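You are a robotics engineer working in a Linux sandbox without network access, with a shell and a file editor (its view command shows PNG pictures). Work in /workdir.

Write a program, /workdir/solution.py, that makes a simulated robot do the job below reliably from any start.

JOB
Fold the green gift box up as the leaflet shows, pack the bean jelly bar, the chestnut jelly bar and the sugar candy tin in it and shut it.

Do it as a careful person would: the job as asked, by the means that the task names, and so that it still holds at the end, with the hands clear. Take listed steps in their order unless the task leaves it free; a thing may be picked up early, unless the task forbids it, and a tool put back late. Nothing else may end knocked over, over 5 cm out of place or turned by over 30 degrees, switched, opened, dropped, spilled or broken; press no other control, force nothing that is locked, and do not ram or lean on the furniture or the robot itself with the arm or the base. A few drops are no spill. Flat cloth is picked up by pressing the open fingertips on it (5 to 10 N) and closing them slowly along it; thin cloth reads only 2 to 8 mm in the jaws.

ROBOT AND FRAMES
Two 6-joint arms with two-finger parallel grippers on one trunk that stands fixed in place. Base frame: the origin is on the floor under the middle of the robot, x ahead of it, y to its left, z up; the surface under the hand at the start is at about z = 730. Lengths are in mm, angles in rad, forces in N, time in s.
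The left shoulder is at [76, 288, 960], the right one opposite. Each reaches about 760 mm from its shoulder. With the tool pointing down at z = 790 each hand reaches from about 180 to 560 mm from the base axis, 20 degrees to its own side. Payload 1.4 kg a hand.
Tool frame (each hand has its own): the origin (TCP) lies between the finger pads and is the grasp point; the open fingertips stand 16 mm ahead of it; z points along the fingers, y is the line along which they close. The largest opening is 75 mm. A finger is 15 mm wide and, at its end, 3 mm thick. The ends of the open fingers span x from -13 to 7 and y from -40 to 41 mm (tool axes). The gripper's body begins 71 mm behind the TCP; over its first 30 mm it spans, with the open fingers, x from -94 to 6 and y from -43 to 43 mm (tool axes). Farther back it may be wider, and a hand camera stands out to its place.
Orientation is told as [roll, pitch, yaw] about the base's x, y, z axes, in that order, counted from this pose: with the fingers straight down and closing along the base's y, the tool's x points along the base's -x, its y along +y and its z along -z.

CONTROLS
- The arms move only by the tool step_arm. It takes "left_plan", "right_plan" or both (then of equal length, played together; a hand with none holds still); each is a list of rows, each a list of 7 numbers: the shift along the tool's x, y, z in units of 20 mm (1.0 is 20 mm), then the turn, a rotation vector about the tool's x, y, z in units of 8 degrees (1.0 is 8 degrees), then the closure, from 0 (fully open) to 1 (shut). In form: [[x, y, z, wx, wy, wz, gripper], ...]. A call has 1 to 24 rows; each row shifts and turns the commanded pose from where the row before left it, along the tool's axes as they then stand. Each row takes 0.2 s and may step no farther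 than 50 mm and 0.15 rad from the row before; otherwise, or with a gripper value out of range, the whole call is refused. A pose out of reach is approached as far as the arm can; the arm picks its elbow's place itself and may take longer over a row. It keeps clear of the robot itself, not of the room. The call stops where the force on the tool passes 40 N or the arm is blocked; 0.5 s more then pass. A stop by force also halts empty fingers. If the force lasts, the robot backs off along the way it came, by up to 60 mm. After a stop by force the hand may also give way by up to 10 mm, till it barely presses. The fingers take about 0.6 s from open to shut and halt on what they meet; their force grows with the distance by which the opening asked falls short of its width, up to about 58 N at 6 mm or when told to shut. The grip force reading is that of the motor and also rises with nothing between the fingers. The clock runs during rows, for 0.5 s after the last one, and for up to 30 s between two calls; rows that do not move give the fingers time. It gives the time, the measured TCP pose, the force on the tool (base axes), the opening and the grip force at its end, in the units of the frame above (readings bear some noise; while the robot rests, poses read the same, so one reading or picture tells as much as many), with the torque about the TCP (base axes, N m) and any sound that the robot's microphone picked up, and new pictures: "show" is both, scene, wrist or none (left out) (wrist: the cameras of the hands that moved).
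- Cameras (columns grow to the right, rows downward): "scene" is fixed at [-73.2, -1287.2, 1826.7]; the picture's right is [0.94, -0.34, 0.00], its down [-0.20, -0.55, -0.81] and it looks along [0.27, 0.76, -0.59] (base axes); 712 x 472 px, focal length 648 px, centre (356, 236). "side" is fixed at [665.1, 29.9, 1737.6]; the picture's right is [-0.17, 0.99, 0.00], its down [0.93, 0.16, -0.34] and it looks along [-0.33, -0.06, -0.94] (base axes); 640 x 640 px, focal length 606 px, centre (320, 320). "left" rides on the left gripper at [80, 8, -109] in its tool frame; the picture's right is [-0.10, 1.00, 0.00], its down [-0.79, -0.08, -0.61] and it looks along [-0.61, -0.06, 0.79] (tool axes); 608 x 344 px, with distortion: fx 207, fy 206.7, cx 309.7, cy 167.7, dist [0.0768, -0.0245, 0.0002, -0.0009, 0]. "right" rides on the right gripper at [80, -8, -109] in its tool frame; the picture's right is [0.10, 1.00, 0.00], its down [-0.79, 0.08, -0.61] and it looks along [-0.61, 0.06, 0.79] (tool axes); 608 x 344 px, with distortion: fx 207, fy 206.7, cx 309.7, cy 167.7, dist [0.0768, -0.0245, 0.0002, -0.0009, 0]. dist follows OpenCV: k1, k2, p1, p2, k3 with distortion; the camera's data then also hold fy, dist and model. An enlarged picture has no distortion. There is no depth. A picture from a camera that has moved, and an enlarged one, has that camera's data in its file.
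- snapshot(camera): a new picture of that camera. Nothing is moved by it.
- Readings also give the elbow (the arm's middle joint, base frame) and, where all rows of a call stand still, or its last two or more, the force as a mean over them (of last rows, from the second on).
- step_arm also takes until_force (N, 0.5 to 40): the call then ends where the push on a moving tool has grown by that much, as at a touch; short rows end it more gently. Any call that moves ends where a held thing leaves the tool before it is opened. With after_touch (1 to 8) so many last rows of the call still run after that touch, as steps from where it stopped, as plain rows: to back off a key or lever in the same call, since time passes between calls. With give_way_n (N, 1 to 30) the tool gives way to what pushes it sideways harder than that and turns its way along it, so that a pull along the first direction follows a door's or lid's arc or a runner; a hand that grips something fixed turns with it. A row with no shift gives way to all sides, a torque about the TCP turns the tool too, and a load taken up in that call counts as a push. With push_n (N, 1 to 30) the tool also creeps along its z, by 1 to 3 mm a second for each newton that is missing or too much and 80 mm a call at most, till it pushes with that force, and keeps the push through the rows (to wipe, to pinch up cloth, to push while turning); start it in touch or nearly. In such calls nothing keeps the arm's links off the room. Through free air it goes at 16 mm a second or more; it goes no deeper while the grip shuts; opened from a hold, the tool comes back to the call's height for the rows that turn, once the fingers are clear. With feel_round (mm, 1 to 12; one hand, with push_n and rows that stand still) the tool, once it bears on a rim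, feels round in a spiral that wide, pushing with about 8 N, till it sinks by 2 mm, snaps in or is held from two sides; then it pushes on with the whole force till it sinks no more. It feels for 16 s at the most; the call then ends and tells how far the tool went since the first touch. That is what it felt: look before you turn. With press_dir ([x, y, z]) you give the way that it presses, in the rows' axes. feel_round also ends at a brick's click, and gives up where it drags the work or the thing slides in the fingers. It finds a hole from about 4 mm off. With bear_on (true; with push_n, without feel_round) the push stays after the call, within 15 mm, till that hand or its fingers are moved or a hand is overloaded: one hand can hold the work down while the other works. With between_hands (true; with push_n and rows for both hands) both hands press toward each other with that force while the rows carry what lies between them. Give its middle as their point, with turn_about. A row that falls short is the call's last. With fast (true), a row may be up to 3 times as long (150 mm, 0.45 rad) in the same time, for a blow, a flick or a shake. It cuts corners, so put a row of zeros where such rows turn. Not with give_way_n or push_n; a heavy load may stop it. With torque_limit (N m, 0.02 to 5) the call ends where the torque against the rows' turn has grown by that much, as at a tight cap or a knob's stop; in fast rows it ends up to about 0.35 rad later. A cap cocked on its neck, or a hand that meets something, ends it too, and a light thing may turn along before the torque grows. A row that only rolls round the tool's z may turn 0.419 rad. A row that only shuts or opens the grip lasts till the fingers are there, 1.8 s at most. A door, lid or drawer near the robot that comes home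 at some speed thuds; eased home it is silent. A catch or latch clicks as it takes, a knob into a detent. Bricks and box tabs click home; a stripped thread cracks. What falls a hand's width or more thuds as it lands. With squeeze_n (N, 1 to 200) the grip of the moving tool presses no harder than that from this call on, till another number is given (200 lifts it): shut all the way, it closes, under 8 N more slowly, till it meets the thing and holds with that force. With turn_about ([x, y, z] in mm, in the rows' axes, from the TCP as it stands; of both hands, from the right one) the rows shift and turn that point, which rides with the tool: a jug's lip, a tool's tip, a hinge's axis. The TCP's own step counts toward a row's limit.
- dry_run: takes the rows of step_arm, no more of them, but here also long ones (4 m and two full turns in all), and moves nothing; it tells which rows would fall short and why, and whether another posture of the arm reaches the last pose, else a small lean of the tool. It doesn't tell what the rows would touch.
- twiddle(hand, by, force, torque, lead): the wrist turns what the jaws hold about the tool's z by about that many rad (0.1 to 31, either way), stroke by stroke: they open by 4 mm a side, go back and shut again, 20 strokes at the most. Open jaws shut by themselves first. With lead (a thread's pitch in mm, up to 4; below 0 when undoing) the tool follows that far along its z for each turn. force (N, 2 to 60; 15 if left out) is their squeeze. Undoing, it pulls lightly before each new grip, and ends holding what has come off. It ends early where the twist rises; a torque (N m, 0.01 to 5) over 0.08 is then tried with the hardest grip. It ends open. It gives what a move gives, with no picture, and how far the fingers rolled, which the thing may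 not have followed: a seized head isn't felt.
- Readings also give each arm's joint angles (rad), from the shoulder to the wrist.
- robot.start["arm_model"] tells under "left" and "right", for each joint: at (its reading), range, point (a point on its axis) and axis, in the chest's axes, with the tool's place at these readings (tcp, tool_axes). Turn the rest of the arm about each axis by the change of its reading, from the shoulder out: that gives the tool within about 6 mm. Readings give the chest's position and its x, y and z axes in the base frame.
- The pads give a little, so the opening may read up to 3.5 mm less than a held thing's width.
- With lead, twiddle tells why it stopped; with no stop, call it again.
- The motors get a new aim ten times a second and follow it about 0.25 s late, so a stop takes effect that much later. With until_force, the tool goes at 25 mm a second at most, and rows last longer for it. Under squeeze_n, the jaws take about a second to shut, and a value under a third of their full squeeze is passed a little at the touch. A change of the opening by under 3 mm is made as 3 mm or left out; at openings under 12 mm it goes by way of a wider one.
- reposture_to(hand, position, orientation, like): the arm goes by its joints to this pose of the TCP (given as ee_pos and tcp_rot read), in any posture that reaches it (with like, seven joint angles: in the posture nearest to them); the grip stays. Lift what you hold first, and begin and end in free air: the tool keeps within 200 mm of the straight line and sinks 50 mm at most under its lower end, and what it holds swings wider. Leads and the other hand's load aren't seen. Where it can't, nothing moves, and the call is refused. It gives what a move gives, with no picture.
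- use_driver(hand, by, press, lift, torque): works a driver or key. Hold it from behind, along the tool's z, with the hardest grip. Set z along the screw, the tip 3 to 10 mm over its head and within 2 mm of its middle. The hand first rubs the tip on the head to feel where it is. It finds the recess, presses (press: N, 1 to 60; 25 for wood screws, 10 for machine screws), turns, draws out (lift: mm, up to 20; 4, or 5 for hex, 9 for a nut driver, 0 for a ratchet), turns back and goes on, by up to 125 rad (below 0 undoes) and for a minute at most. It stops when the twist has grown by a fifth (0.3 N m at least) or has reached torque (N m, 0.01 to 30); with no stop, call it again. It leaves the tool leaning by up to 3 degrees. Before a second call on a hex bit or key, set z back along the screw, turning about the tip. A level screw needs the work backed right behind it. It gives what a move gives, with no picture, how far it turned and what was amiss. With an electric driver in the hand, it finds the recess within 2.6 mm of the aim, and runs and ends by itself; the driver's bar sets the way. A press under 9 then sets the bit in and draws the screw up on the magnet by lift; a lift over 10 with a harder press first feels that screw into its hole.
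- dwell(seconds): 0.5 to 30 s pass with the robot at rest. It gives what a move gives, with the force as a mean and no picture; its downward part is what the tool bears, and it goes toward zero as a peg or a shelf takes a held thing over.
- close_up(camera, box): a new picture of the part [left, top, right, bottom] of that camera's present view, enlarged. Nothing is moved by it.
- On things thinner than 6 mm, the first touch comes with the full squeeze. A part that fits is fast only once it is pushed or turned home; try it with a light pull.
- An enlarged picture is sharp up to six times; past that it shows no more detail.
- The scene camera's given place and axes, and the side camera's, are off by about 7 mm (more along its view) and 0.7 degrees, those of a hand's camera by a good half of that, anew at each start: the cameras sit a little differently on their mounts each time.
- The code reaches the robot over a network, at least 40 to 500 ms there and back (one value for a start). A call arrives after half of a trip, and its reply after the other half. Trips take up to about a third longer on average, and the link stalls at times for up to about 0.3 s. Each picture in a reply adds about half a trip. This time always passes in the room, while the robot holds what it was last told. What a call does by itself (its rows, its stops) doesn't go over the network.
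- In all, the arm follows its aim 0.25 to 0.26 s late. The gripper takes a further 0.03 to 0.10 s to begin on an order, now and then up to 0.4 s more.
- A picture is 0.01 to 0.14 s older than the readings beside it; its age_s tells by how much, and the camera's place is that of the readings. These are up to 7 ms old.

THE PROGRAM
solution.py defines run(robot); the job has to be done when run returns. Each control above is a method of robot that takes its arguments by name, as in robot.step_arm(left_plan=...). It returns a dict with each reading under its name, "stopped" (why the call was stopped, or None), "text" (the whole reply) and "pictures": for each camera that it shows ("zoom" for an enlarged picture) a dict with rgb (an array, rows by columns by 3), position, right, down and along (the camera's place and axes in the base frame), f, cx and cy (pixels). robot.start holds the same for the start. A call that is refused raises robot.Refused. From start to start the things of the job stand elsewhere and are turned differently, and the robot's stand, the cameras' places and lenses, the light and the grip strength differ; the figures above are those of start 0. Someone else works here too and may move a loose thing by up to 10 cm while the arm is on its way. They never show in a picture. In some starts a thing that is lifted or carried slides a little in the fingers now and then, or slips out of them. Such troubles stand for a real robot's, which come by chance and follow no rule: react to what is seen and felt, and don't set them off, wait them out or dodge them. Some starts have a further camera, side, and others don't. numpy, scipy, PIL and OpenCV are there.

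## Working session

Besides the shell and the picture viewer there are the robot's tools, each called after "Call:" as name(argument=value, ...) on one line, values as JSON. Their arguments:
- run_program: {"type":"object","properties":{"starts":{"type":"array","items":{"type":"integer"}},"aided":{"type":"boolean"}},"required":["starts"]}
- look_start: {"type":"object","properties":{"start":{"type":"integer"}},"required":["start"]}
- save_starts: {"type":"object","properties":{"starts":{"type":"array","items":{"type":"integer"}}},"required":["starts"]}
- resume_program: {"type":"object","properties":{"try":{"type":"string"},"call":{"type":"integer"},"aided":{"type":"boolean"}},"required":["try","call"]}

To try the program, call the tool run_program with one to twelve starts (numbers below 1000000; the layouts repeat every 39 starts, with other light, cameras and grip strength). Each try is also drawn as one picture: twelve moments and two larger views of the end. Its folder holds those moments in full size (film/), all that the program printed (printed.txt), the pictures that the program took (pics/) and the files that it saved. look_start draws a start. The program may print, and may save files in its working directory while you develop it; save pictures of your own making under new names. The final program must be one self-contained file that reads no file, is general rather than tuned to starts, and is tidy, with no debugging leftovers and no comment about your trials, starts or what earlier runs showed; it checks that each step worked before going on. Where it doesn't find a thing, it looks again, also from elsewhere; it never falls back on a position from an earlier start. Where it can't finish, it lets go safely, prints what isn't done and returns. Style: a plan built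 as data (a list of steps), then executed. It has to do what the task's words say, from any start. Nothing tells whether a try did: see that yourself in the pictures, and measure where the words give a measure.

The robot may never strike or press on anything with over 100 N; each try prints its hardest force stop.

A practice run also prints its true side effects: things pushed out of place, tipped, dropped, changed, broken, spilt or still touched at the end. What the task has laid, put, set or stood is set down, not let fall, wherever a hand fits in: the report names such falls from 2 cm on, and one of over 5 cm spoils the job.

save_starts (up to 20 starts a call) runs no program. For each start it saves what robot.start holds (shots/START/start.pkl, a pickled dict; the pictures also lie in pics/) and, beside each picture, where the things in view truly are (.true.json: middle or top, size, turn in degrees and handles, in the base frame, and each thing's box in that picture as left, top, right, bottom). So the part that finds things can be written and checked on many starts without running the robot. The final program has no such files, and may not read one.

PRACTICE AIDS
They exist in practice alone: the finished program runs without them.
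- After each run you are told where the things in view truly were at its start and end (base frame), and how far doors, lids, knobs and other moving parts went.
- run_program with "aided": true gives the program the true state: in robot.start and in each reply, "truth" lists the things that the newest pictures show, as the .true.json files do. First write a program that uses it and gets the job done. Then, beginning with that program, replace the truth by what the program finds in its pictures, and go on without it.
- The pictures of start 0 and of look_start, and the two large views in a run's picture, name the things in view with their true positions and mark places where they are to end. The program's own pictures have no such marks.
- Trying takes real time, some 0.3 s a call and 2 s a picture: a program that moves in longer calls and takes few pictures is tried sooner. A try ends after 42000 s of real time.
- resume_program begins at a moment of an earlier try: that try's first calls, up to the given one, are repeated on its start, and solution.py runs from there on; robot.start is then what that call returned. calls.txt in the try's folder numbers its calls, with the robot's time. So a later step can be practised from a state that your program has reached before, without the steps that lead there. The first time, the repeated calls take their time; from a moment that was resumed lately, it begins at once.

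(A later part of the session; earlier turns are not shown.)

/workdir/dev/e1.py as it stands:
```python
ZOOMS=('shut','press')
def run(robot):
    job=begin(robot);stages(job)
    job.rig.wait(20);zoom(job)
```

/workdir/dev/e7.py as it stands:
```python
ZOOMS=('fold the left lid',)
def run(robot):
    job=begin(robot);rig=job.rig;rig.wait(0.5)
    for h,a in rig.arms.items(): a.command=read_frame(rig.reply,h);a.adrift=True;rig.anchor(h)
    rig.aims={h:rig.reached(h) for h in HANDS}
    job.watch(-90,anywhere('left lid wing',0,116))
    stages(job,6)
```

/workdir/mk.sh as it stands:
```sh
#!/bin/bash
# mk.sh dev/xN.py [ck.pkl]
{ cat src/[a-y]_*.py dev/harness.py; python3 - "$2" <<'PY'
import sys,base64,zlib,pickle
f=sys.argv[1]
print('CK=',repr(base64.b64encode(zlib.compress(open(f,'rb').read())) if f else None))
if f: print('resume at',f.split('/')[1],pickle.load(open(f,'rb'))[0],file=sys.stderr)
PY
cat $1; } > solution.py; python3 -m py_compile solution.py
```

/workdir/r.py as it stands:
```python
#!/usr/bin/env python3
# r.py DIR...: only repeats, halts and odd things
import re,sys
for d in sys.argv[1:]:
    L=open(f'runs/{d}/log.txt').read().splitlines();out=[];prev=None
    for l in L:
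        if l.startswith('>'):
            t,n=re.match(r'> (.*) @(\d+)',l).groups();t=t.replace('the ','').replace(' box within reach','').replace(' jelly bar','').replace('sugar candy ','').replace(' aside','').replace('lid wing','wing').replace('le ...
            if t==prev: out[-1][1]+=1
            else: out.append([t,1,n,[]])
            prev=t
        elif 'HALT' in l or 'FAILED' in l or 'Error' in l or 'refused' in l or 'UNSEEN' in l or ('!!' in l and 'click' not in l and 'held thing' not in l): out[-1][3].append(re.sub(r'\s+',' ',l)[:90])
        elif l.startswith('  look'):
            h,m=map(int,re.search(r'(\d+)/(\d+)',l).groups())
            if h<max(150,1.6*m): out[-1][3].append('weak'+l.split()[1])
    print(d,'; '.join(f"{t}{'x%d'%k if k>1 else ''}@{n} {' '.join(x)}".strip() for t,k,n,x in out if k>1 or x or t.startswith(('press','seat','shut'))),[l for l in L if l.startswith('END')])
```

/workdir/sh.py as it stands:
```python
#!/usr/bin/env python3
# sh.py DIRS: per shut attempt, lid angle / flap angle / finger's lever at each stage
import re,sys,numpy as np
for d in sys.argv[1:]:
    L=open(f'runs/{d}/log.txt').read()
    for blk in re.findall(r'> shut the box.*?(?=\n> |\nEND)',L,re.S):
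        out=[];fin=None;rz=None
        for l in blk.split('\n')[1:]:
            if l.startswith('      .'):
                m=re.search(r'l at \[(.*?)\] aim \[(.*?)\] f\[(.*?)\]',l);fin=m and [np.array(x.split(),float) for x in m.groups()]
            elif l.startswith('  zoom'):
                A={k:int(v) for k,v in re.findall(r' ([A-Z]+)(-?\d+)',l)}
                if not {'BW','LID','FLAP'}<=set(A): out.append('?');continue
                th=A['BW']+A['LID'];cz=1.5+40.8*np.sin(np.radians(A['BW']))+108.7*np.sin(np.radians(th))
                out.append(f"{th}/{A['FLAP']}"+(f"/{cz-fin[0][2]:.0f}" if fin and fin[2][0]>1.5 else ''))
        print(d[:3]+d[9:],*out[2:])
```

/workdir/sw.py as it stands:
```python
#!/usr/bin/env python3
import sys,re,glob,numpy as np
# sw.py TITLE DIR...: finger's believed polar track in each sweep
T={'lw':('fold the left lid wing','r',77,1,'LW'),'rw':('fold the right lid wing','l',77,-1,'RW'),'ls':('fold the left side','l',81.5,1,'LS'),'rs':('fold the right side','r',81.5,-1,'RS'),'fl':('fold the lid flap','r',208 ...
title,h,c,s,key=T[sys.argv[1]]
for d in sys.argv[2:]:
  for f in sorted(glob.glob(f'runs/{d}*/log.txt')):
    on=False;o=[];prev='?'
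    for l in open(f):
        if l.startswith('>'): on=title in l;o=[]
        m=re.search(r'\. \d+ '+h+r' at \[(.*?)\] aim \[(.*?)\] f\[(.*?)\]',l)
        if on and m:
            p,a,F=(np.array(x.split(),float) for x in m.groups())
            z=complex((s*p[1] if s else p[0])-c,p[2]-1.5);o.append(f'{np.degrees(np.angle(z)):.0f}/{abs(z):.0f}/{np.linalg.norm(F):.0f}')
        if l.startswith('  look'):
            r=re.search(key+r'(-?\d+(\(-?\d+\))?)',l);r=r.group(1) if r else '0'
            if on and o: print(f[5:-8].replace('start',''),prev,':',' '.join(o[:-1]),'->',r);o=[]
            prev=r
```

View /workdir/tmp/a.png

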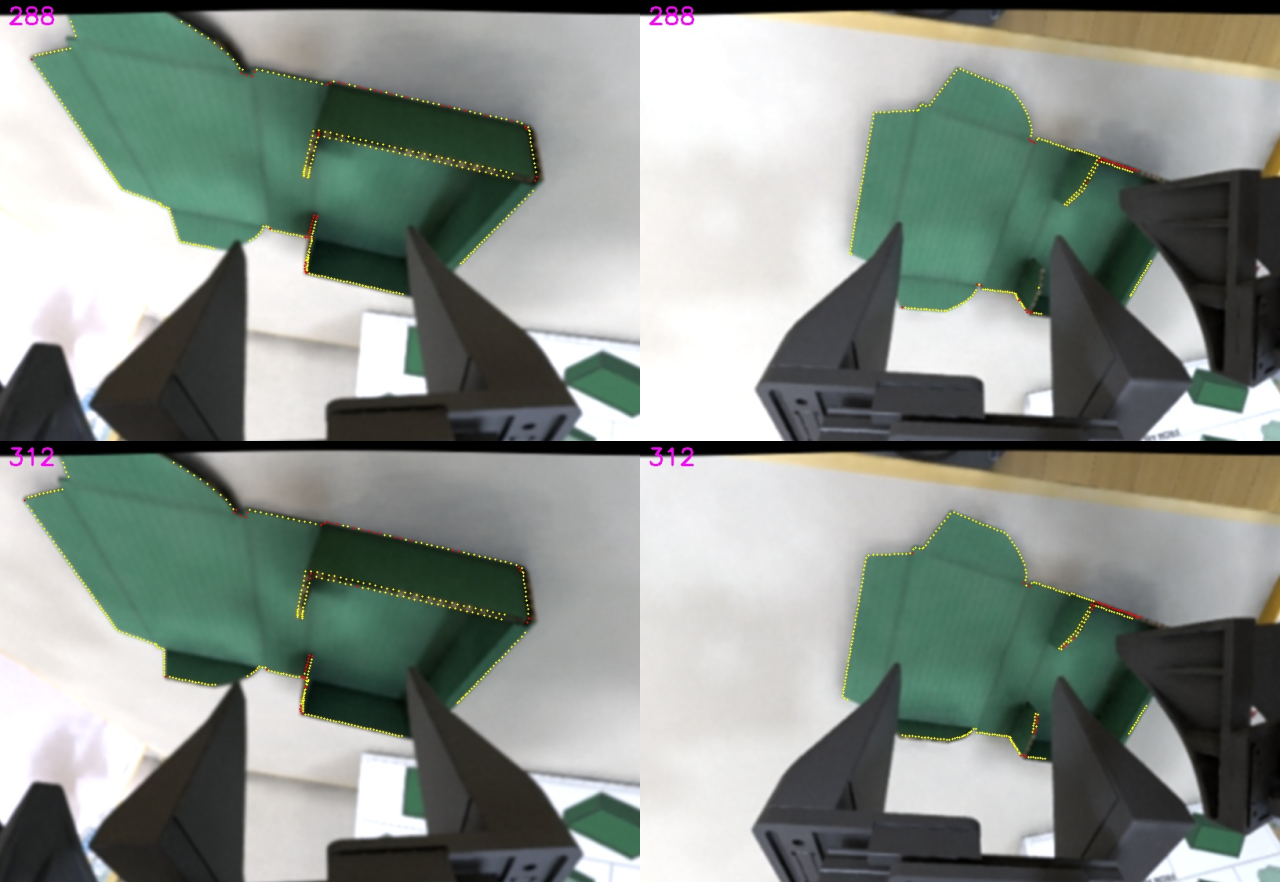

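```bash
cd /workdir && ./mk.sh dev/e1.py && cp -r src tmp/src_087
```

```text
(no output)
```

Call:
run_program(starts=[23,40,44,45,47,48,51,53], aided=true)

```text
start 23: the program ran to its end; ended at 1216 s after 571 calls; force stops 0; side effects: none; picture: runs/087_start23/film.png
truly, at the start (base frame, mm): green gift box middle [405.0, -96.0, 731.0], turned -124.0 degrees; bean jelly bar middle [250.0, 150.0, 739.0], turned 165.0 degrees; green gift box inside top [406.0, -97.0, 733.0], turned -124.0 degrees; chestnut jelly bar middle [449.0, 250.0, 739.0], turned 46.0 degrees; sugar candy tin middle [320.0, -335.0, 739.0], turned 47.0 degrees; green gift box right side middle [349.0, -181.0, 731.0], turned to 0.0 degrees (shut 90.0, open 0.0); green gift box left front ear middle [394.0, 34.0, 731.0], turned to -0.0 degrees (shut 90.0, open 0.0); green gift box right back ear middle [415.0, -224.0, 731.0], turned to 0.0 degrees (shut 90.0, open 0.0); green gift box right front ear middle [281.0, -136.0, 731.0], turned to -0.0 degrees (shut 90.0, open 0.0); green gift box inner wall middle [299.0, -25.0, 731.0], turned to 0.0 degrees (shut 90.0, open 0.0); green gift box wall top middle [319.0, -38.0, 731.0], turned to -0.0 degrees (shut 90.0, open 0.0); green gift box front wall middle [339.0, -52.0, 731.0], turned to -0.0 degrees (shut 90.0, open 0.0); green gift box back wall middle [472.0, -140.0, 731.0], turned to -0.0 degrees (shut 90.0, open 0.0); green gift box right lid wing middle [485.0, -259.0, 731.0], turned to 0.0 degrees (shut 90.0, open 0.0); green gift box left side middle [462.0, -11.0, 731.0], turned to 0.0 degrees (shut 90.0, open 0.0); green gift box lid middle [534.0, -181.0, 731.0], turned to -0.0 degrees (shut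 90.0, open 0.0)
truly, at the end (base frame, mm): green gift box middle [438.0, 119.0, 731.0], turned 167.0 degrees; bean jelly bar middle [459.0, 90.0, 742.0], turned 166.0 degrees; green gift box inside top [437.0, 117.0, 733.0], turned 167.0 degrees; chestnut jelly bar middle [470.0, 128.0, 742.0], turned -14.0 degrees; sugar candy tin middle [398.0, 124.0, 742.0], turned 20.0 degrees; green gift box wall top middle [451.0, 173.0, 773.0], turned to 89.4 degrees (shut 90.0, open 0.0); green gift box lid middle [436.0, 112.0, 772.0], turned to 93.1 degrees (shut 90.0, open 0.0); green gift box lid flap middle [449.0, 165.0, 756.0], turned to 86.2 degrees (shut 90.0, open 0.0); green gift box inner wall middle [450.0, 170.0, 752.0], turned to 89.6 degrees (shut 90.0, open 0.0); green gift box right front ear middle [397.0, 186.0, 752.0], turned to 89.5 degrees (shut 90.0, open 0.0); green gift box front wall middle [452.0, 177.0, 752.0], turned to 89.3 degrees (shut 90.0, open 0.0); green gift box right lid wing middle [363.0, 132.0, 758.0], turned to 93.7 degrees (shut 90.0, open 0.0); green gift box right side middle [359.0, 138.0, 752.0], turned to 90.0 degrees (shut 90.0, open 0.0); green gift box left back ear middle [482.0, 51.0, 752.0], turned to 89.3 degrees (shut 90.0, open 0.0); green gift box back wall middle [424.0, 60.0, 752.0], turned to 86.9 degrees (shut 90.0, open 0.0); green gift box left front ear middle [506.0, 160.0, 752.0], turned to 89.5 degrees (shut 90.0, open 0.0)
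truly, parts that move: green gift box right side turns from 90 (shut) to 0 (open) degrees: 0 at the start, -0.4 to 143.9 on the way, 90 at the end; green gift box left front ear turns from 90 (shut) to 0 (open) degrees: -0 at the start, -6.7 to 151.9 on the way, 89.5 at the end; green gift box right back ear turns from 90 (shut) to 0 (open) degrees: 0 at the start, -22.5 to 154 on the way, 89.3 at the end; green gift box right front ear turns from 90 (shut) to 0 (open) degrees: -0 at the start, -22.5 to 146.7 on the way, 89.5 at the end; green gift box inner wall turns from 90 (shut) to 0 (open) degrees: 0 at the start, 0 to 109.3 on the way, 89.6 at the end; green gift box wall top turns from 90 (shut) to 0 (open) degrees: -0 at the start, -0 to 96.6 on the way, 89.4 at the end; green gift box front wall turns from 90 (shut) to 0 (open) degrees: -0 at the start, -0 to 90.6 on the way, 89.3 at the end; green gift box back wall turns from 90 (shut) to 0 (open) degrees: -0 at the start, -2.4 to 90.6 on the way, 86.9 at the end

start 40: the program ran to its end; ended at 1433 s after 597 calls; force stops 0; side effects: none; picture: runs/087_start40/film.png
truly, at the start (base frame, mm): green gift box middle [349.0, 48.0, 731.0], turned -92.0 degrees; bean jelly bar middle [313.0, 372.0, 739.0], turned -154.0 degrees; green gift box inside top [351.0, 48.0, 733.0], turned -92.0 degrees; chestnut jelly bar middle [470.0, 311.0, 739.0], turned 45.0 degrees; sugar candy tin middle [371.0, -162.0, 739.0], turned -66.0 degrees; green gift box right front ear middle [265.0, -51.0, 731.0], turned to -0.0 degrees (shut 90.0, open 0.0); green gift box front wall middle [269.0, 51.0, 731.0], turned to -0.0 degrees (shut 90.0, open 0.0); green gift box right side middle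 [346.0, -54.0, 731.0], turned to 0.0 degrees (shut 90.0, open 0.0); green gift box wall top middle [245.0, 51.0, 731.0], turned to -0.0 degrees (shut 90.0, open 0.0); green gift box inner wall middle [222.0, 52.0, 731.0], turned to 0.0 degrees (shut 90.0, open 0.0); green gift box left front ear middle [270.0, 152.0, 731.0], turned to -0.0 degrees (shut 90.0, open 0.0); green gift box left side middle [352.0, 150.0, 731.0], turned to 0.0 degrees (shut 90.0, open 0.0); green gift box right back ear middle [425.0, -56.0, 731.0], turned to 0.0 degrees (shut 90.0, open 0.0); green gift box left back ear middle [431.0, 148.0, 731.0], turned to 0.0 degrees (shut 90.0, open 0.0); green gift box back wall middle [429.0, 46.0, 731.0], turned to -0.0 degrees (shut 90.0, open 0.0); green gift box left lid wing middle [508.0, 136.0, 731.0], turned to 0.0 degrees (shut 90.0, open 0.0)
truly, at the end (base frame, mm): green gift box middle [426.0, 104.0, 731.0], turned 167.0 degrees; bean jelly bar middle [446.0, 77.0, 742.0], turned 166.0 degrees; green gift box inside top [425.0, 103.0, 733.0], turned 167.0 degrees; sugar candy tin middle [386.0, 110.0, 742.0], turned -64.0 degrees; green gift box wall top middle [438.0, 159.0, 773.0], turned to 90.3 degrees (shut 90.0, open 0.0); green gift box lid middle [424.0, 97.0, 772.0], turned to 93.1 degrees (shut 90.0, open 0.0); green gift box lid flap middle [436.0, 151.0, 756.0], turned to 86.2 degrees (shut 90.0, open 0.0); green gift box right front ear middle [384.0, 171.0, 752.0], turned to 89.5 degrees (shut 90.0, open 0.0); green gift box inner wall middle [437.0, 155.0, 752.0], turned to 88.7 degrees (shut 90.0, open 0.0); green gift box front wall middle [439.0, 162.0, 752.0], turned to 89.3 degrees (shut 90.0, open 0.0); green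 gift box right lid wing middle [351.0, 117.0, 758.0], turned to 95.9 degrees (shut 90.0, open 0.0); green gift box right side middle [346.0, 123.0, 752.0], turned to 90.3 degrees (shut 90.0, open 0.0); green gift box left back ear middle [470.0, 37.0, 752.0], turned to 89.3 degrees (shut 90.0, open 0.0); green gift box back wall middle [412.0, 46.0, 752.0], turned to 86.9 degrees (shut 90.0, open 0.0); green gift box left front ear middle [493.0, 146.0, 752.0], turned to 89.5 degrees (shut 90.0, open 0.0); green gift box left lid wing middle [499.0, 82.0, 758.0], turned to 91.9 degrees (shut 90.0, open 0.0)
truly, parts that move: green gift box right front ear turns from 90 (shut) to 0 (open) degrees: -0 at the start, -23.4 to 144.1 on the way, 89.5 at the end; green gift box front wall turns from 90 (shut) to 0 (open) degrees: -0 at the start, -0 to 90.6 on the way, 89.3 at the end; green gift box right side turns from 90 (shut) to 0 (open) degrees: 0 at the start, 0 to 144.2 on the way, 90.3 at the end; green gift box wall top turns from 90 (shut) to 0 (open) degrees: -0 at the start, -0 to 97.3 on the way, 90.3 at the end; green gift box inner wall turns from 90 (shut) to 0 (open) degrees: 0 at the start, 0 to 101.1 on the way, 88.7 at the end; green gift box left front ear turns from 90 (shut) to 0 (open) degrees: -0 at the start, -18.7 to 156.2 on the way, 89.5 at the end; green gift box left side turns from 90 (shut) to 0 (open) degrees: 0 at the start, 0 to 142.5 on the way, 89.2 at the end; green gift box right back ear turns from 90 (shut) to 0 (open) degrees: 0 at the start, -23.4 to 163.2 on the way, 89.3 at the end

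start 44: the program ran to its end; ended at 1241 s after 555 calls; force stops 0; side effects: none; picture: runs/087_start44/film.png
truly, at the start (base frame, mm): green gift box middle [426.0, 49.0, 731.0], turned -78.0 degrees; bean jelly bar middle [460.0, 351.0, 739.0], turned 149.0 degrees; green gift box inside top [428.0, 49.0, 733.0], turned -78.0 degrees; chestnut jelly bar middle [532.0, 250.0, 739.0], turned -55.0 degrees; sugar candy tin middle [545.0, -149.0, 739.0], turned -22.0 degrees; green gift box right front ear middle [367.0, -67.0, 731.0], turned to -0.0 degrees (shut 90.0, open 0.0); green gift box inner wall middle [301.0, 23.0, 731.0], turned to -0.0 degrees (shut 90.0, open 0.0); green gift box wall top middle [325.0, 28.0, 731.0], turned to -0.0 degrees (shut 90.0, open 0.0); green gift box front wall middle [348.0, 33.0, 731.0], turned to -0.0 degrees (shut 90.0, open 0.0); green gift box right side middle [447.0, -51.0, 731.0], turned to 0.0 degrees (shut 90.0, open 0.0); green gift box left front ear middle [326.0, 132.0, 731.0], turned to -0.0 degrees (shut 90.0, open 0.0); green gift box right back ear middle [524.0, -35.0, 731.0], turned to 0.0 degrees (shut 90.0, open 0.0); green gift box back wall middle [504.0, 65.0, 731.0], turned to -0.0 degrees (shut 90.0, open 0.0); green gift box left side middle [405.0, 149.0, 731.0], turned to 0.0 degrees (shut 90.0, open 0.0); green gift box right lid wing middle [598.0, -9.0, 731.0], turned to 0.0 degrees (shut 90.0, open 0.0); green gift box left back ear middle [483.0, 165.0, 731.0], turned to 0.0 degrees (shut 90.0, open 0.0)
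truly, at the end (base frame, mm): green gift box middle [417.0, 101.0, 731.0], turned 167.0 degrees; bean jelly bar middle [434.0, 73.0, 742.0], turned 166.0 degrees; green gift box inside top [416.0, 100.0, 733.0], turned 167.0 degrees; chestnut jelly bar middle [448.0, 112.0, 742.0], turned -13.0 degrees; sugar candy tin middle [377.0, 107.0, 742.0], turned -76.0 degrees; green gift box wall top middle [430.0, 156.0, 772.0], turned to 94.9 degrees (shut 90.0, open 0.0); green gift box lid middle [415.0, 94.0, 772.0], turned to 93.3 degrees (shut 90.0, open 0.0); green gift box lid flap middle [428.0, 148.0, 756.0], turned to 86.0 degrees (shut 90.0, open 0.0); green gift box right front ear middle [375.0, 168.0, 752.0], turned to 89.5 degrees (shut 90.0, open 0.0); green gift box front wall middle [430.0, 159.0, 752.0], turned to 89.3 degrees (shut 90.0, open 0.0); green gift box inner wall middle [429.0, 152.0, 752.0], turned to 84.1 degrees (shut 90.0, open 0.0); green gift box right lid wing middle [342.0, 114.0, 757.0], turned to 95.8 degrees (shut 90.0, open 0.0); green gift box left back ear middle [461.0, 33.0, 752.0], turned to 89.3 degrees (shut 90.0, open 0.0); green gift box back wall middle [403.0, 43.0, 752.0], turned to 86.9 degrees (shut 90.0, open 0.0); green gift box right side middle [337.0, 120.0, 752.0], turned to 89.7 degrees (shut 90.0, open 0.0); green gift box left front ear middle [484.0, 143.0, 752.0], turned to 89.5 degrees (shut 90.0, open 0.0)
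truly, parts that move: green gift box right front ear turns from 90 (shut) to 0 (open) degrees: -0 at the start, -18.4 to 144 on the way, 89.5 at the end; green gift box inner wall turns from 90 (shut) to 0 (open) degrees: -0 at the start, -0 to 102.3 on the way, 84.1 at the end; green gift box wall top turns from 90 (shut) to 0 (open) degrees: -0 at the start, -0 to 96.3 on the way, 94.9 at the end; green gift box front wall turns from 90 (shut) to 0 (open) degrees: -0 at the start, -0 to 89.8 on the way, 89.3 at the end; green gift box right side turns from 90 (shut) to 0 (open) degrees: 0 at the start, -2.2 to 142.4 on the way, 89.7 at the end; green gift box left front ear turns from 90 (shut) to 0 (open) degrees: -0 at the start, -18.9 to 151.6 on the way, 89.5 at the end; green gift box right back ear turns from 90 (shut) to 0 (open) degrees: 0 at the start, -18.4 to 155.8 on the way, 89.3 at the end; green gift box back wall turns from 90 (shut) to 0 (open) degrees: -0 at the start, -0.2 to 90.7 on the way, 86.9 at the end

start 45: the program ran to its end; ended at 1410 s after 585 calls; force stops 0; side effects: none; picture: runs/087_start45/film.png
truly, at the start (base frame, mm): green gift box middle [462.0, 65.0, 731.0], turned -114.0 degrees; bean jelly bar middle [346.0, 319.0, 739.0], turned -1.0 degrees; green gift box inside top [464.0, 65.0, 733.0], turned -114.0 degrees; chestnut jelly bar middle [576.0, 226.0, 739.0], turned -25.0 degrees; sugar candy tin middle [549.0, -183.0, 739.0], turned -128.0 degrees; green gift box right front ear middle [347.0, 4.0, 731.0], turned to -0.0 degrees (shut 90.0, open 0.0); green gift box right side middle [421.0, -28.0, 731.0], turned to 0.0 degrees (shut 90.0, open 0.0); green gift box inner wall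 middle [346.0, 116.0, 731.0], turned to 0.0 degrees (shut 90.0, open 0.0); green gift box wall top middle [367.0, 107.0, 731.0], turned to -0.0 degrees (shut 90.0, open 0.0); green gift box front wall middle [389.0, 97.0, 731.0], turned to -0.0 degrees (shut 90.0, open 0.0); green gift box left front ear middle [428.0, 191.0, 731.0], turned to -0.0 degrees (shut 90.0, open 0.0); green gift box right back ear middle [494.0, -60.0, 731.0], turned to 0.0 degrees (shut 90.0, open 0.0); green gift box left side middle [503.0, 159.0, 731.0], turned to 0.0 degrees (shut 90.0, open 0.0); green gift box back wall middle [535.0, 34.0, 731.0], turned to -0.0 degrees (shut 90.0, open 0.0); green gift box right lid wing middle [569.0, -81.0, 731.0], turned to 0.0 degrees (shut 90.0, open 0.0); green gift box lid middle [604.0, 4.0, 731.0], turned to -0.0 degrees (shut 90.0, open 0.0)
truly, at the end (base frame, mm): green gift box middle [425.0, 90.0, 731.0], turned 165.0 degrees; bean jelly bar middle [443.0, 57.0, 742.0], turned -16.0 degrees; green gift box inside top [424.0, 88.0, 733.0], turned 165.0 degrees; chestnut jelly bar middle [456.0, 97.0, 742.0], turned -16.0 degrees; sugar candy tin middle [385.0, 95.0, 742.0], turned -81.0 degrees; green gift box wall top middle [439.0, 144.0, 773.0], turned to 85.1 degrees (shut 90.0, open 0.0); green gift box lid middle [423.0, 83.0, 773.0], turned to 92.9 degrees (shut 90.0, open 0.0); green gift box right front ear middle [385.0, 158.0, 752.0], turned to 89.5 degrees (shut 90.0, open 0.0); green gift box lid flap middle [437.0, 136.0, 757.0], turned to 86.4 degrees (shut 90.0, open 0.0); green gift box inner wall middle [438.0, 140.0, 753.0], turned to 93.9 degrees (shut 90.0, open 0.0); green gift box front wall middle [440.0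, 147.0, 752.0], turned to 89.3 degrees (shut 90.0, open 0.0); green gift box left back ear middle [467.0, 20.0, 752.0], turned to 89.4 degrees (shut 90.0, open 0.0); green gift box right lid wing middle [350.0, 105.0, 758.0], turned to 95.1 degrees (shut 90.0, open 0.0); green gift box back wall middle [409.0, 31.0, 752.0], turned to 86.9 degrees (shut 90.0, open 0.0); green gift box right side middle [346.0, 111.0, 752.0], turned to 90.1 degrees (shut 90.0, open 0.0); green gift box left front ear middle [493.0, 129.0, 752.0], turned to 89.5 degrees (shut 90.0, open 0.0)
truly, parts that move: green gift box right front ear turns from 90 (shut) to 0 (open) degrees: -0 at the start, -25.4 to 149.4 on the way, 89.5 at the end; green gift box right side turns from 90 (shut) to 0 (open) degrees: 0 at the start, -0.1 to 145 on the way, 90.1 at the end; green gift box inner wall turns from 90 (shut) to 0 (open) degrees: 0 at the start, 0 to 109.9 on the way, 93.9 at the end; green gift box wall top turns from 90 (shut) to 0 (open) degrees: -0 at the start, -0 to 97 on the way, 85.1 at the end; green gift box front wall turns from 90 (shut) to 0 (open) degrees: -0 at the start, -0 to 90.6 on the way, 89.3 at the end; green gift box left front ear turns from 90 (shut) to 0 (open) degrees: -0 at the start, -18.1 to 148.6 on the way, 89.5 at the end; green gift box right back ear turns from 90 (shut) to 0 (open) degrees: 0 at the start, -25.4 to 164.4 on the way, 89.3 at the end; green gift box left side turns from 90 (shut) to 0 (open) degrees: 0 at the start, 0 to 142.3 on the way, 89 at the end

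start 47: the program ran to its end; ended at 1269 s after 571 calls; force stops 0; side effects: none; picture: runs/087_start47/film.png
truly, at the start (base frame, mm): green gift box middle [349.0, -50.0, 731.0], turned -79.0 degrees; bean jelly bar middle [276.0, 191.0, 739.0], turned -135.0 degrees; green gift box inside top [350.0, -50.0, 733.0], turned -79.0 degrees; chestnut jelly bar middle [374.0, 272.0, 739.0], turned -136.0 degrees; sugar candy tin middle [343.0, -250.0, 739.0], turned 29.0 degrees; green gift box front wall middle [270.0, -65.0, 731.0], turned to -0.0 degrees (shut 90.0, open 0.0); green gift box right side middle [368.0, -150.0, 731.0], turned to 0.0 degrees (shut 90.0, open 0.0); green gift box right front ear middle [288.0, -165.0, 731.0], turned to -0.0 degrees (shut 90.0, open 0.0); green gift box wall top middle [247.0, -70.0, 731.0], turned to -0.0 degrees (shut 90.0, open 0.0); green gift box inner wall middle [224.0, -74.0, 731.0], turned to 0.0 degrees (shut 90.0, open 0.0); green gift box back wall middle [427.0, -35.0, 731.0], turned to -0.0 degrees (shut 90.0, open 0.0); green gift box right back ear middle [446.0, -135.0, 731.0], turned to 0.0 degrees (shut 90.0, open 0.0); green gift box left side middle [329.0, 50.0, 731.0], turned to 0.0 degrees (shut 90.0, open 0.0); green gift box left front ear middle [249.0, 35.0, 731.0], turned to -0.0 degrees (shut 90.0, open 0.0); green gift box left back ear middle [407.0, 65.0, 731.0], turned to 0.0 degrees (shut 90.0, open 0.0); green gift box lid middle [500.0, -20.0, 731.0], turned to -0.0 degrees (shut 90.0, open 0.0)
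truly, at the end (base frame, mm): green gift box middle [413.0, 105.0, 731.0], turned 168.0 degrees; bean jelly bar middle [434.0, 77.0, 742.0], turned 168.0 degrees; green gift box inside top [413.0, 103.0, 733.0], turned 168.0 degrees; chestnut jelly bar middle [444.0, 117.0, 742.0], turned 168.0 degrees; sugar candy tin middle [375.0, 110.0, 742.0], turned 15.0 degrees; green gift box wall top middle [425.0, 160.0, 772.0], turned to 91.8 degrees (shut 90.0, open 0.0); green gift box lid middle [412.0, 98.0, 772.0], turned to 93.1 degrees (shut 90.0, open 0.0); green gift box lid flap middle [423.0, 152.0, 756.0], turned to 86.2 degrees (shut 90.0, open 0.0); green gift box inner wall middle [424.0, 156.0, 752.0], turned to 87.2 degrees (shut 90.0, open 0.0); green gift box front wall middle [426.0, 163.0, 752.0], turned to 89.3 degrees (shut 90.0, open 0.0); green gift box right lid wing middle [337.0, 116.0, 757.0], turned to 91.5 degrees (shut 90.0, open 0.0); green gift box left back ear middle [459.0, 38.0, 752.0], turned to 89.3 degrees (shut 90.0, open 0.0); green gift box back wall middle [401.0, 46.0, 752.0], turned to 86.9 degrees (shut 90.0, open 0.0); green gift box right side middle [333.0, 122.0, 752.0], turned to 89.4 degrees (shut 90.0, open 0.0); green gift box left front ear middle [480.0, 148.0, 752.0], turned to 89.5 degrees (shut 90.0, open 0.0); green gift box right back ear middle [344.0, 62.0, 752.0], turned to 89.3 degrees (shut 90.0, open 0.0)
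truly, parts that move: green gift box front wall turns from 90 (shut) to 0 (open) degrees: -0 at the start, -0 to 90.4 on the way, 89.3 at the end; green gift box right side turns from 90 (shut) to 0 (open) degrees: 0 at the start, 0 to 144.8 on the way, 89.4 at the end; green gift box right front ear turns from 90 (shut) to 0 (open) degrees: -0 at the start, -24.9 to 147 on the way, 89.5 at the end; green gift box wall top turns from 90 (shut) to 0 (open) degrees: -0 at the start, -0 to 97.3 on the way, 91.8 at the end; green gift box inner wall turns from 90 (shut) to 0 (open) degrees: 0 at the start, 0 to 110.1 on the way, 87.2 at the end; green gift box back wall turns from 90 (shut) to 0 (open) degrees: -0 at the start, -0.6 to 90.7 on the way, 86.9 at the end; green gift box right back ear turns from 90 (shut) to 0 (open) degrees: 0 at the start, -24.9 to 156.5 on the way, 89.3 at the end; green gift box left side turns from 90 (shut) to 0 (open) degrees: 0 at the start, 0 to 140.6 on the way, 89.4 at the end

start 48: the program ran to its end; ended at 1311 s after 628 calls; force stops 0; side effects: none; picture: runs/087_start48/film.png
truly, at the start (base frame, mm): green gift box middle [271.0, 27.0, 731.0], turned -86.0 degrees; bean jelly bar middle [211.0, 274.0, 739.0], turned -25.0 degrees; green gift box inside top [272.0, 27.0, 733.0], turned -86.0 degrees; chestnut jelly bar middle [322.0, 267.0, 739.0], turned -43.0 degrees; sugar candy tin middle [329.0, -149.0, 739.0], turned -34.0 degrees; green gift box right side middle [278.0, -75.0, 731.0], turned to 0.0 degrees (shut 90.0, open 0.0); green gift box right back ear middle [356.0, -69.0, 731.0], turned to 0.0 degrees (shut 90.0, open 0.0); green gift box right front ear middle [196.0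, -80.0, 731.0], turned to -0.0 degrees (shut 90.0, open 0.0); green gift box back wall middle [350.0, 32.0, 731.0], turned to -0.0 degrees (shut 90.0, open 0.0); green gift box front wall middle [191.0, 22.0, 731.0], turned to -0.0 degrees (shut 90.0, open 0.0); green gift box wall top middle [167.0, 20.0, 731.0], turned to -0.0 degrees (shut 90.0, open 0.0); green gift box inner wall middle [144.0, 19.0, 731.0], turned to -0.0 degrees (shut 90.0, open 0.0); green gift box right lid wing middle [433.0, -54.0, 731.0], turned to 0.0 degrees (shut 90.0, open 0.0); green gift box lid middle [425.0, 37.0, 731.0], turned to -0.0 degrees (shut 90.0, open 0.0); green gift box left side middle [264.0, 129.0, 731.0], turned to 0.0 degrees (shut 90.0, open 0.0); green gift box left back ear middle [343.0, 134.0, 731.0], turned to 0.0 degrees (shut 90.0, open 0.0)
truly, at the end (base frame, mm): green gift box middle [434.0, 97.0, 731.0], turned 173.0 degrees; bean jelly bar middle [459.0, 71.0, 742.0], turned -7.0 degrees; green gift box inside top [433.0, 96.0, 733.0], turned 173.0 degrees; chestnut jelly bar middle [464.0, 111.0, 742.0], turned -7.0 degrees; sugar candy tin middle [396.0, 100.0, 742.0], turned -63.0 degrees; green gift box wall top middle [440.0, 153.0, 773.0], turned to 88.9 degrees (shut 90.0, open 0.0); green gift box lid middle [433.0, 90.0, 772.0], turned to 93.1 degrees (shut 90.0, open 0.0); green gift box lid flap middle [439.0, 145.0, 756.0], turned to 86.2 degrees (shut 90.0, open 0.0); green gift box inner wall middle [440.0, 149.0, 752.0], turned to 90.1 degrees (shut 90.0, open 0.0); green gift box front wall middle [441.0, 156.0, 752.0], turned to 89.3 degrees (shut 90.0, open 0.0); green gift box right front ear middle [385.0, 160.0, 752.0], turned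 to 89.5 degrees (shut 90.0, open 0.0); green gift box back wall middle [426.0, 38.0, 752.0], turned to 86.9 degrees (shut 90.0, open 0.0); green gift box left back ear middle [485.0, 35.0, 752.0], turned to 89.3 degrees (shut 90.0, open 0.0); green gift box right lid wing middle [358.0, 102.0, 758.0], turned to 94.7 degrees (shut 90.0, open 0.0); green gift box right side middle [353.0, 107.0, 752.0], turned to 89.7 degrees (shut 90.0, open 0.0); green gift box left front ear middle [496.0, 146.0, 752.0], turned to 89.5 degrees (shut 90.0, open 0.0)
truly, parts that move: green gift box right side turns from 90 (shut) to 0 (open) degrees: 0 at the start, 0 to 142 on the way, 89.7 at the end; green gift box right back ear turns from 90 (shut) to 0 (open) degrees: 0 at the start, -17.3 to 155 on the way, 89.3 at the end; green gift box right front ear turns from 90 (shut) to 0 (open) degrees: -0 at the start, -17.3 to 146 on the way, 89.5 at the end; green gift box back wall turns from 90 (shut) to 0 (open) degrees: -0 at the start, -4.8 to 90.6 on the way, 86.9 at the end; green gift box front wall turns from 90 (shut) to 0 (open) degrees: -0 at the start, -0 to 90.6 on the way, 89.3 at the end; green gift box wall top turns from 90 (shut) to 0 (open) degrees: -0 at the start, -0 to 96.8 on the way, 88.9 at the end; green gift box inner wall turns from 90 (shut) to 0 (open) degrees: -0 at the start, -0 to 109.8 on the way, 90.1 at the end; green gift box right lid wing turns from 90 (shut) to 0 (open) degrees: 0 at the start, 0 to 160.7 on the way, 94.7 at the end

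start 51: the program ran to its end; ended at 1315 s after 560 calls; force stops 0; side effects: none; picture: runs/087_start51/film.png
truly, at the start (base frame, mm): green gift box middle [455.0, 22.0, 731.0], turned -119.0 degrees; bean jelly bar middle [492.0, 306.0, 739.0], turned 133.0 degrees; green gift box inside top [457.0, 21.0, 733.0], turned -119.0 degrees; chestnut jelly bar middle [542.0, 196.0, 739.0], turned 104.0 degrees; sugar candy tin middle [517.0, -219.0, 739.0], turned 48.0 degrees; green gift box right front ear middle [334.0, -27.0, 731.0], turned to -0.0 degrees (shut 90.0, open 0.0); green gift box right side middle [405.0, -67.0, 731.0], turned to 0.0 degrees (shut 90.0, open 0.0); green gift box right back ear middle [474.0, -105.0, 731.0], turned to 0.0 degrees (shut 90.0, open 0.0); green gift box front wall middle [386.0, 61.0, 731.0], turned to -0.0 degrees (shut 90.0, open 0.0); green gift box wall top middle [365.0, 73.0, 731.0], turned to -0.0 degrees (shut 90.0, open 0.0); green gift box inner wall middle [344.0, 84.0, 731.0], turned to 0.0 degrees (shut 90.0, open 0.0); green gift box back wall middle [525.0, -17.0, 731.0], turned to -0.0 degrees (shut 90.0, open 0.0); green gift box right lid wing middle [547.0, -135.0, 731.0], turned to 0.0 degrees (shut 90.0, open 0.0); green gift box left front ear middle [434.0, 151.0, 731.0], turned to -0.0 degrees (shut 90.0, open 0.0); green gift box lid middle [590.0, -54.0, 731.0], turned to -0.0 degrees (shut 90.0, open 0.0); green gift box left side middle [505.0, 111.0, 731.0], turned to 0.0 degrees (shut 90.0, open 0.0)
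truly, at the end (base frame, mm): green gift box middle [428.0, 104.0, 731.0], turned 168.0 degrees; bean jelly bar middle [451.0, 77.0, 742.0], turned 167.0 degrees; green gift box inside top [428.0, 103.0, 733.0], turned 168.0 degrees; chestnut jelly bar middle [459.0, 116.0, 742.0], turned 168.0 degrees; green gift box wall top middle [440.0, 159.0, 773.0], turned to 81.7 degrees (shut 90.0, open 0.0); green gift box lid middle [426.0, 97.0, 773.0], turned to 92.7 degrees (shut 90.0, open 0.0); green gift box lid flap middle [438.0, 151.0, 757.0], turned to 86.6 degrees (shut 90.0, open 0.0); green gift box right front ear middle [385.0, 171.0, 752.0], turned to 89.5 degrees (shut 90.0, open 0.0); green gift box inner wall middle [439.0, 156.0, 753.0], turned to 97.2 degrees (shut 90.0, open 0.0); green gift box front wall middle [440.0, 162.0, 752.0], turned to 89.3 degrees (shut 90.0, open 0.0); green gift box right lid wing middle [353.0, 116.0, 758.0], turned to 96.0 degrees (shut 90.0, open 0.0); green gift box left back ear middle [473.0, 37.0, 752.0], turned to 89.4 degrees (shut 90.0, open 0.0); green gift box right side middle [348.0, 121.0, 752.0], turned to 89.7 degrees (shut 90.0, open 0.0); green gift box back wall middle [415.0, 46.0, 752.0], turned to 86.9 degrees (shut 90.0, open 0.0); green gift box left front ear middle [495.0, 147.0, 752.0], turned to 89.5 degrees (shut 90.0, open 0.0); green gift box right back ear middle [359.0, 62.0, 752.0], turned to 89.3 degrees (shut 90.0, open 0.0)
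truly, parts that move: green gift box right front ear turns from 90 (shut) to 0 (open) degrees: -0 at the start, -22.9 to 147.8 on the way, 89.5 at the end; green gift box right side turns from 90 (shut) to 0 (open) degrees: 0 at the start, 0 to 144 on the way, 89.7 at the end; green gift box right back ear turns from 90 (shut) to 0 (open) degrees: 0 at the start, -22.9 to 154.4 on the way, 89.3 at the end; green gift box front wall turns from 90 (shut) to 0 (open) degrees: -0 at the start, -0 to 90.6 on the way, 89.3 at the end; green gift box wall top turns from 90 (shut) to 0 (open) degrees: -0 at the start, -0 to 96.6 on the way, 81.7 at the end; green gift box inner wall turns from 90 (shut) to 0 (open) degrees: 0 at the start, 0 to 109.4 on the way, 97.2 at the end; green gift box back wall turns from 90 (shut) to 0 (open) degrees: -0 at the start, -0.8 to 90.6 on the way, 86.9 at the end; green gift box right lid wing turns from 90 (shut) to 0 (open) degrees: 0 at the start, 0 to 161.9 on the way, 96 at the end

start 53: the program ran to its end; ended at 1210 s after 551 calls; force stops 0; side effects: none; picture: runs/087_start53/film.png
truly, at the start (base frame, mm): green gift box middle [341.0, 89.0, 731.0], turned -107.0 degrees; bean jelly bar middle [431.0, 381.0, 739.0], turned 159.0 degrees; green gift box inside top [343.0, 89.0, 733.0], turned -107.0 degrees; chestnut jelly bar middle [367.0, 271.0, 739.0], turned 149.0 degrees; sugar candy tin middle [261.0, -141.0, 739.0], turned -68.0 degrees; green gift box right front ear middle [234.0, 15.0, 731.0], turned to -0.0 degrees (shut 90.0, open 0.0); green gift box right side middle [311.0, -9.0, 731.0], turned to 0.0 degrees (shut 90.0, open 0.0); green gift box front wall middle [265.0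, 112.0, 731.0], turned to -0.0 degrees (shut 90.0, open 0.0); green gift box wall top middle [242.0, 119.0, 731.0], turned to -0.0 degrees (shut 90.0, open 0.0); green gift box left front ear middle [293.0, 210.0, 731.0], turned to -0.0 degrees (shut 90.0, open 0.0); green gift box inner wall middle [219.0, 126.0, 731.0], turned to -0.0 degrees (shut 90.0, open 0.0); green gift box right back ear middle [387.0, -31.0, 731.0], turned to 0.0 degrees (shut 90.0, open 0.0); green gift box left side middle [371.0, 187.0, 731.0], turned to 0.0 degrees (shut 90.0, open 0.0); green gift box back wall middle [417.0, 66.0, 731.0], turned to -0.0 degrees (shut 90.0, open 0.0); green gift box left back ear middle [446.0, 163.0, 731.0], turned to 0.0 degrees (shut 90.0, open 0.0); green gift box right lid wing middle [464.0, -45.0, 731.0], turned to 0.0 degrees (shut 90.0, open 0.0)
truly, at the end (base frame, mm): green gift box middle [408.0, 103.0, 731.0], turned 165.0 degrees; bean jelly bar middle [428.0, 74.0, 742.0], turned 165.0 degrees; green gift box inside top [408.0, 101.0, 733.0], turned 165.0 degrees; chestnut jelly bar middle [439.0, 113.0, 742.0], turned 165.0 degrees; sugar candy tin middle [369.0, 111.0, 742.0], turned -155.0 degrees; green gift box wall top middle [423.0, 157.0, 772.0], turned to 92.0 degrees (shut 90.0, open 0.0); green gift box lid middle [407.0, 96.0, 772.0], turned to 93.1 degrees (shut 90.0, open 0.0); green gift box lid flap middle [421.0, 149.0, 756.0], turned to 86.2 degrees (shut 90.0, open 0.0); green gift box right front ear middle [369.0, 171.0, 752.0], turned to 89.5 degrees (shut 90.0, open 0.0); green gift box inner wall middle [422.0, 153.0, 752.0], turned to 87.0 degrees (shut 90.0, open 0.0); green gift box front wall middle [424.0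, 160.0, 752.0], turned to 89.3 degrees (shut 90.0, open 0.0); green gift box right lid wing middle [334.0, 118.0, 758.0], turned to 95.7 degrees (shut 90.0, open 0.0); green gift box right side middle [330.0, 124.0, 752.0], turned to 89.7 degrees (shut 90.0, open 0.0); green gift box left back ear middle [450.0, 34.0, 752.0], turned to 89.3 degrees (shut 90.0, open 0.0); green gift box back wall middle [393.0, 45.0, 752.0], turned to 86.9 degrees (shut 90.0, open 0.0); green gift box left front ear middle [477.0, 143.0, 752.0], turned to 89.5 degrees (shut 90.0, open 0.0)
truly, parts that move: green gift box right front ear turns from 90 (shut) to 0 (open) degrees: -0 at the start, -21.8 to 148 on the way, 89.5 at the end; green gift box right side turns from 90 (shut) to 0 (open) degrees: 0 at the start, 0 to 143.7 on the way, 89.7 at the end; green gift box front wall turns from 90 (shut) to 0 (open) degrees: -0 at the start, -0 to 90.6 on the way, 89.3 at the end; green gift box wall top turns from 90 (shut) to 0 (open) degrees: -0 at the start, -0 to 96.8 on the way, 92 at the end; green gift box left front ear turns from 90 (shut) to 0 (open) degrees: -0 at the start, -21.9 to 149.3 on the way, 89.5 at the end; green gift box inner wall turns from 90 (shut) to 0 (open) degrees: -0 at the start, -0 to 109.1 on the way, 87 at the end; green gift box right back ear turns from 90 (shut) to 0 (open) degrees: 0 at the start, -21.8 to 156.9 on the way, 89.3 at the end; green gift box left side turns from 90 (shut) to 0 (open) degrees: 0 at the start, 0 to 143.7 on the way, 89.5 at the end
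```

```bash
cd /workdir; D=$(ls runs | grep ^087); ./r.py $D | cut -c1-420; ./sh.py $D | cut -c1-250; ./sw.py lw 087 | cut -c1-150
```

```text
087_start23 set tinx2@45; layx3@67; fold Lsidex2@102; fold Lwing@295  !! 303 right hand out of reach, approached as far as the arm can: row 3 (row 3: the arm w  !! 305 right hand out of reach, approached as far as the arm can: row 3 (row 3: the arm w; shut box@425; press lid home@455 ['END @465 t1191']
087_start40 set tinx2@36; layx5@57; fold Rwingx3@304; shut box@448; press lid home@476 ['END @486 t1403']
087_start44 set tinx2@36  HALT 50 the sugar candy tin is not where it was; set tin@54  HALT 56 the sugar candy tin is not where it was; set tin@60  HALT 62 the sugar candy tin is not where it was; set tin@66  HALT 68 the sugar candy tin is not where it was; layx3@72; pack chestnut@378  sweet 392 chest UNSEEN; shut box@411; press lid home@441 ['END @451 t1216']
087_start45 set tinx2@36; layx2@57; loosen Lsidex2@73; fold Rwingx2@305; shut box@431; press lid home@459 ['END @469 t1384']
087_start47 set tinx2@45; layx4@67; layx2@262; fold Rwingx2@306; shut box@431; press lid home@461 ['END @471 t1240']
087_start48 set tinx2@45; layx4@66; fold Lwingx3@285  !! 309 stopped in row 3 (left hand): the arm was blocked (hand on something outside); the  HALT 309 stopped in row 3 (left hand): the arm was blocked (hand on something outside); t; fold Rwingx2@330; shut box@457; press lid home@487 ['END @497 t1286']
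087_start51 set tinx2@45  HALT 50 the sugar candy tin is not in the jaws  HALT 54 the sugar candy tin is not where it was; set tinx2@61; layx2@81; fold Lwing@288  !! 295 right hand out of reach, approached as far as the arm can: row 3 (row 3: the arm w; shut box@417; press lid home@445 ['END @455 t1285']
087_start53 set tinx3@36  HALT 47 the sugar candy tin is not where it was; layx2@69; fold Rwingx2@291; shut box@411; press lid home@439 ['END @449 t1181']
08723 157/58 153/93/19 153/102/19 153/106/20 167/110/24 174/90 180/86 181/86 ?
08740 155/58 152/96/19 152/109/21 151/117/25 166/120/23 177/88 178/88 ?
08744 153/66 151/102/22 151/110/24 151/120/26 165/120/24 174/90 178/88 178/88 ?
08745 153/63 151/96/20 151/108/24 150/117/28 165/120/26 176/89 177/88 ?
08747 154/63 149/97/24 149/108/25 149/117/28 165/118/25 173/90 178/88 178/88 ?
08748 154/60 150/93/23 148/105/27 148/115/30 165/114/26 171/91 175/89 175/89 ?
08751 155/65 150/98/25 151/108/22 151/117/25 166/117/24 177/89 177/88 ?
08753 154/59 151/98/24 150/106/23 150/113/25 166/115/25 175/89 175/89 ?
087_23 13 : -1/35/2 25/25/4 41/25/3 82/22/5 90/22/4 96/21/4 109/22/6 117/22/6 134/23/6 150/23/7 -> 90
087_40 12 : -1/34/2 28/25/4 49/24/3 88/27/5 107/25/4 118/23/4 137/24/5 154/24/4 -> 95
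087_44 15 : 1/33/2 23/27/3 38/25/3 57/26/4 101/26/5 148/27/5 -> 94
087_45 13 : -1/37/2 29/26/4 44/25/3 78/24/5 95/23/4 125/23/4 150/23/4 -> 90
087_47 14 : -1/36/2 24/26/3 41/25/3 76/24/4 109/25/5 144/26/4 155/25/4 -> 96
087_48 10 : -4/34/2 21/27/4 32/26/3 33/26/3 35/26/3 36/26/4 36/26/4 38/25/4 38/25/4 -> 19
087_48 19 : -4/40/2 9/23/3 21/21/3 32/20/3 -> 37
087_48 37 : 5/29/0 51/17/3 90/18/5 103/18/5 125/19/5 151/19/4 -> 89
087_51 11 : -1/36/2 28/27/4 41/27/3 78/24/5 92/25/4 97/25/4 114/25/6 126/25/6 147/25/6 154/24/5 -> 98
087_53 13 : -3/34/2 20/28/4 36/26/3 62/26/4 110/26/5 148/26/4 -> 91
```

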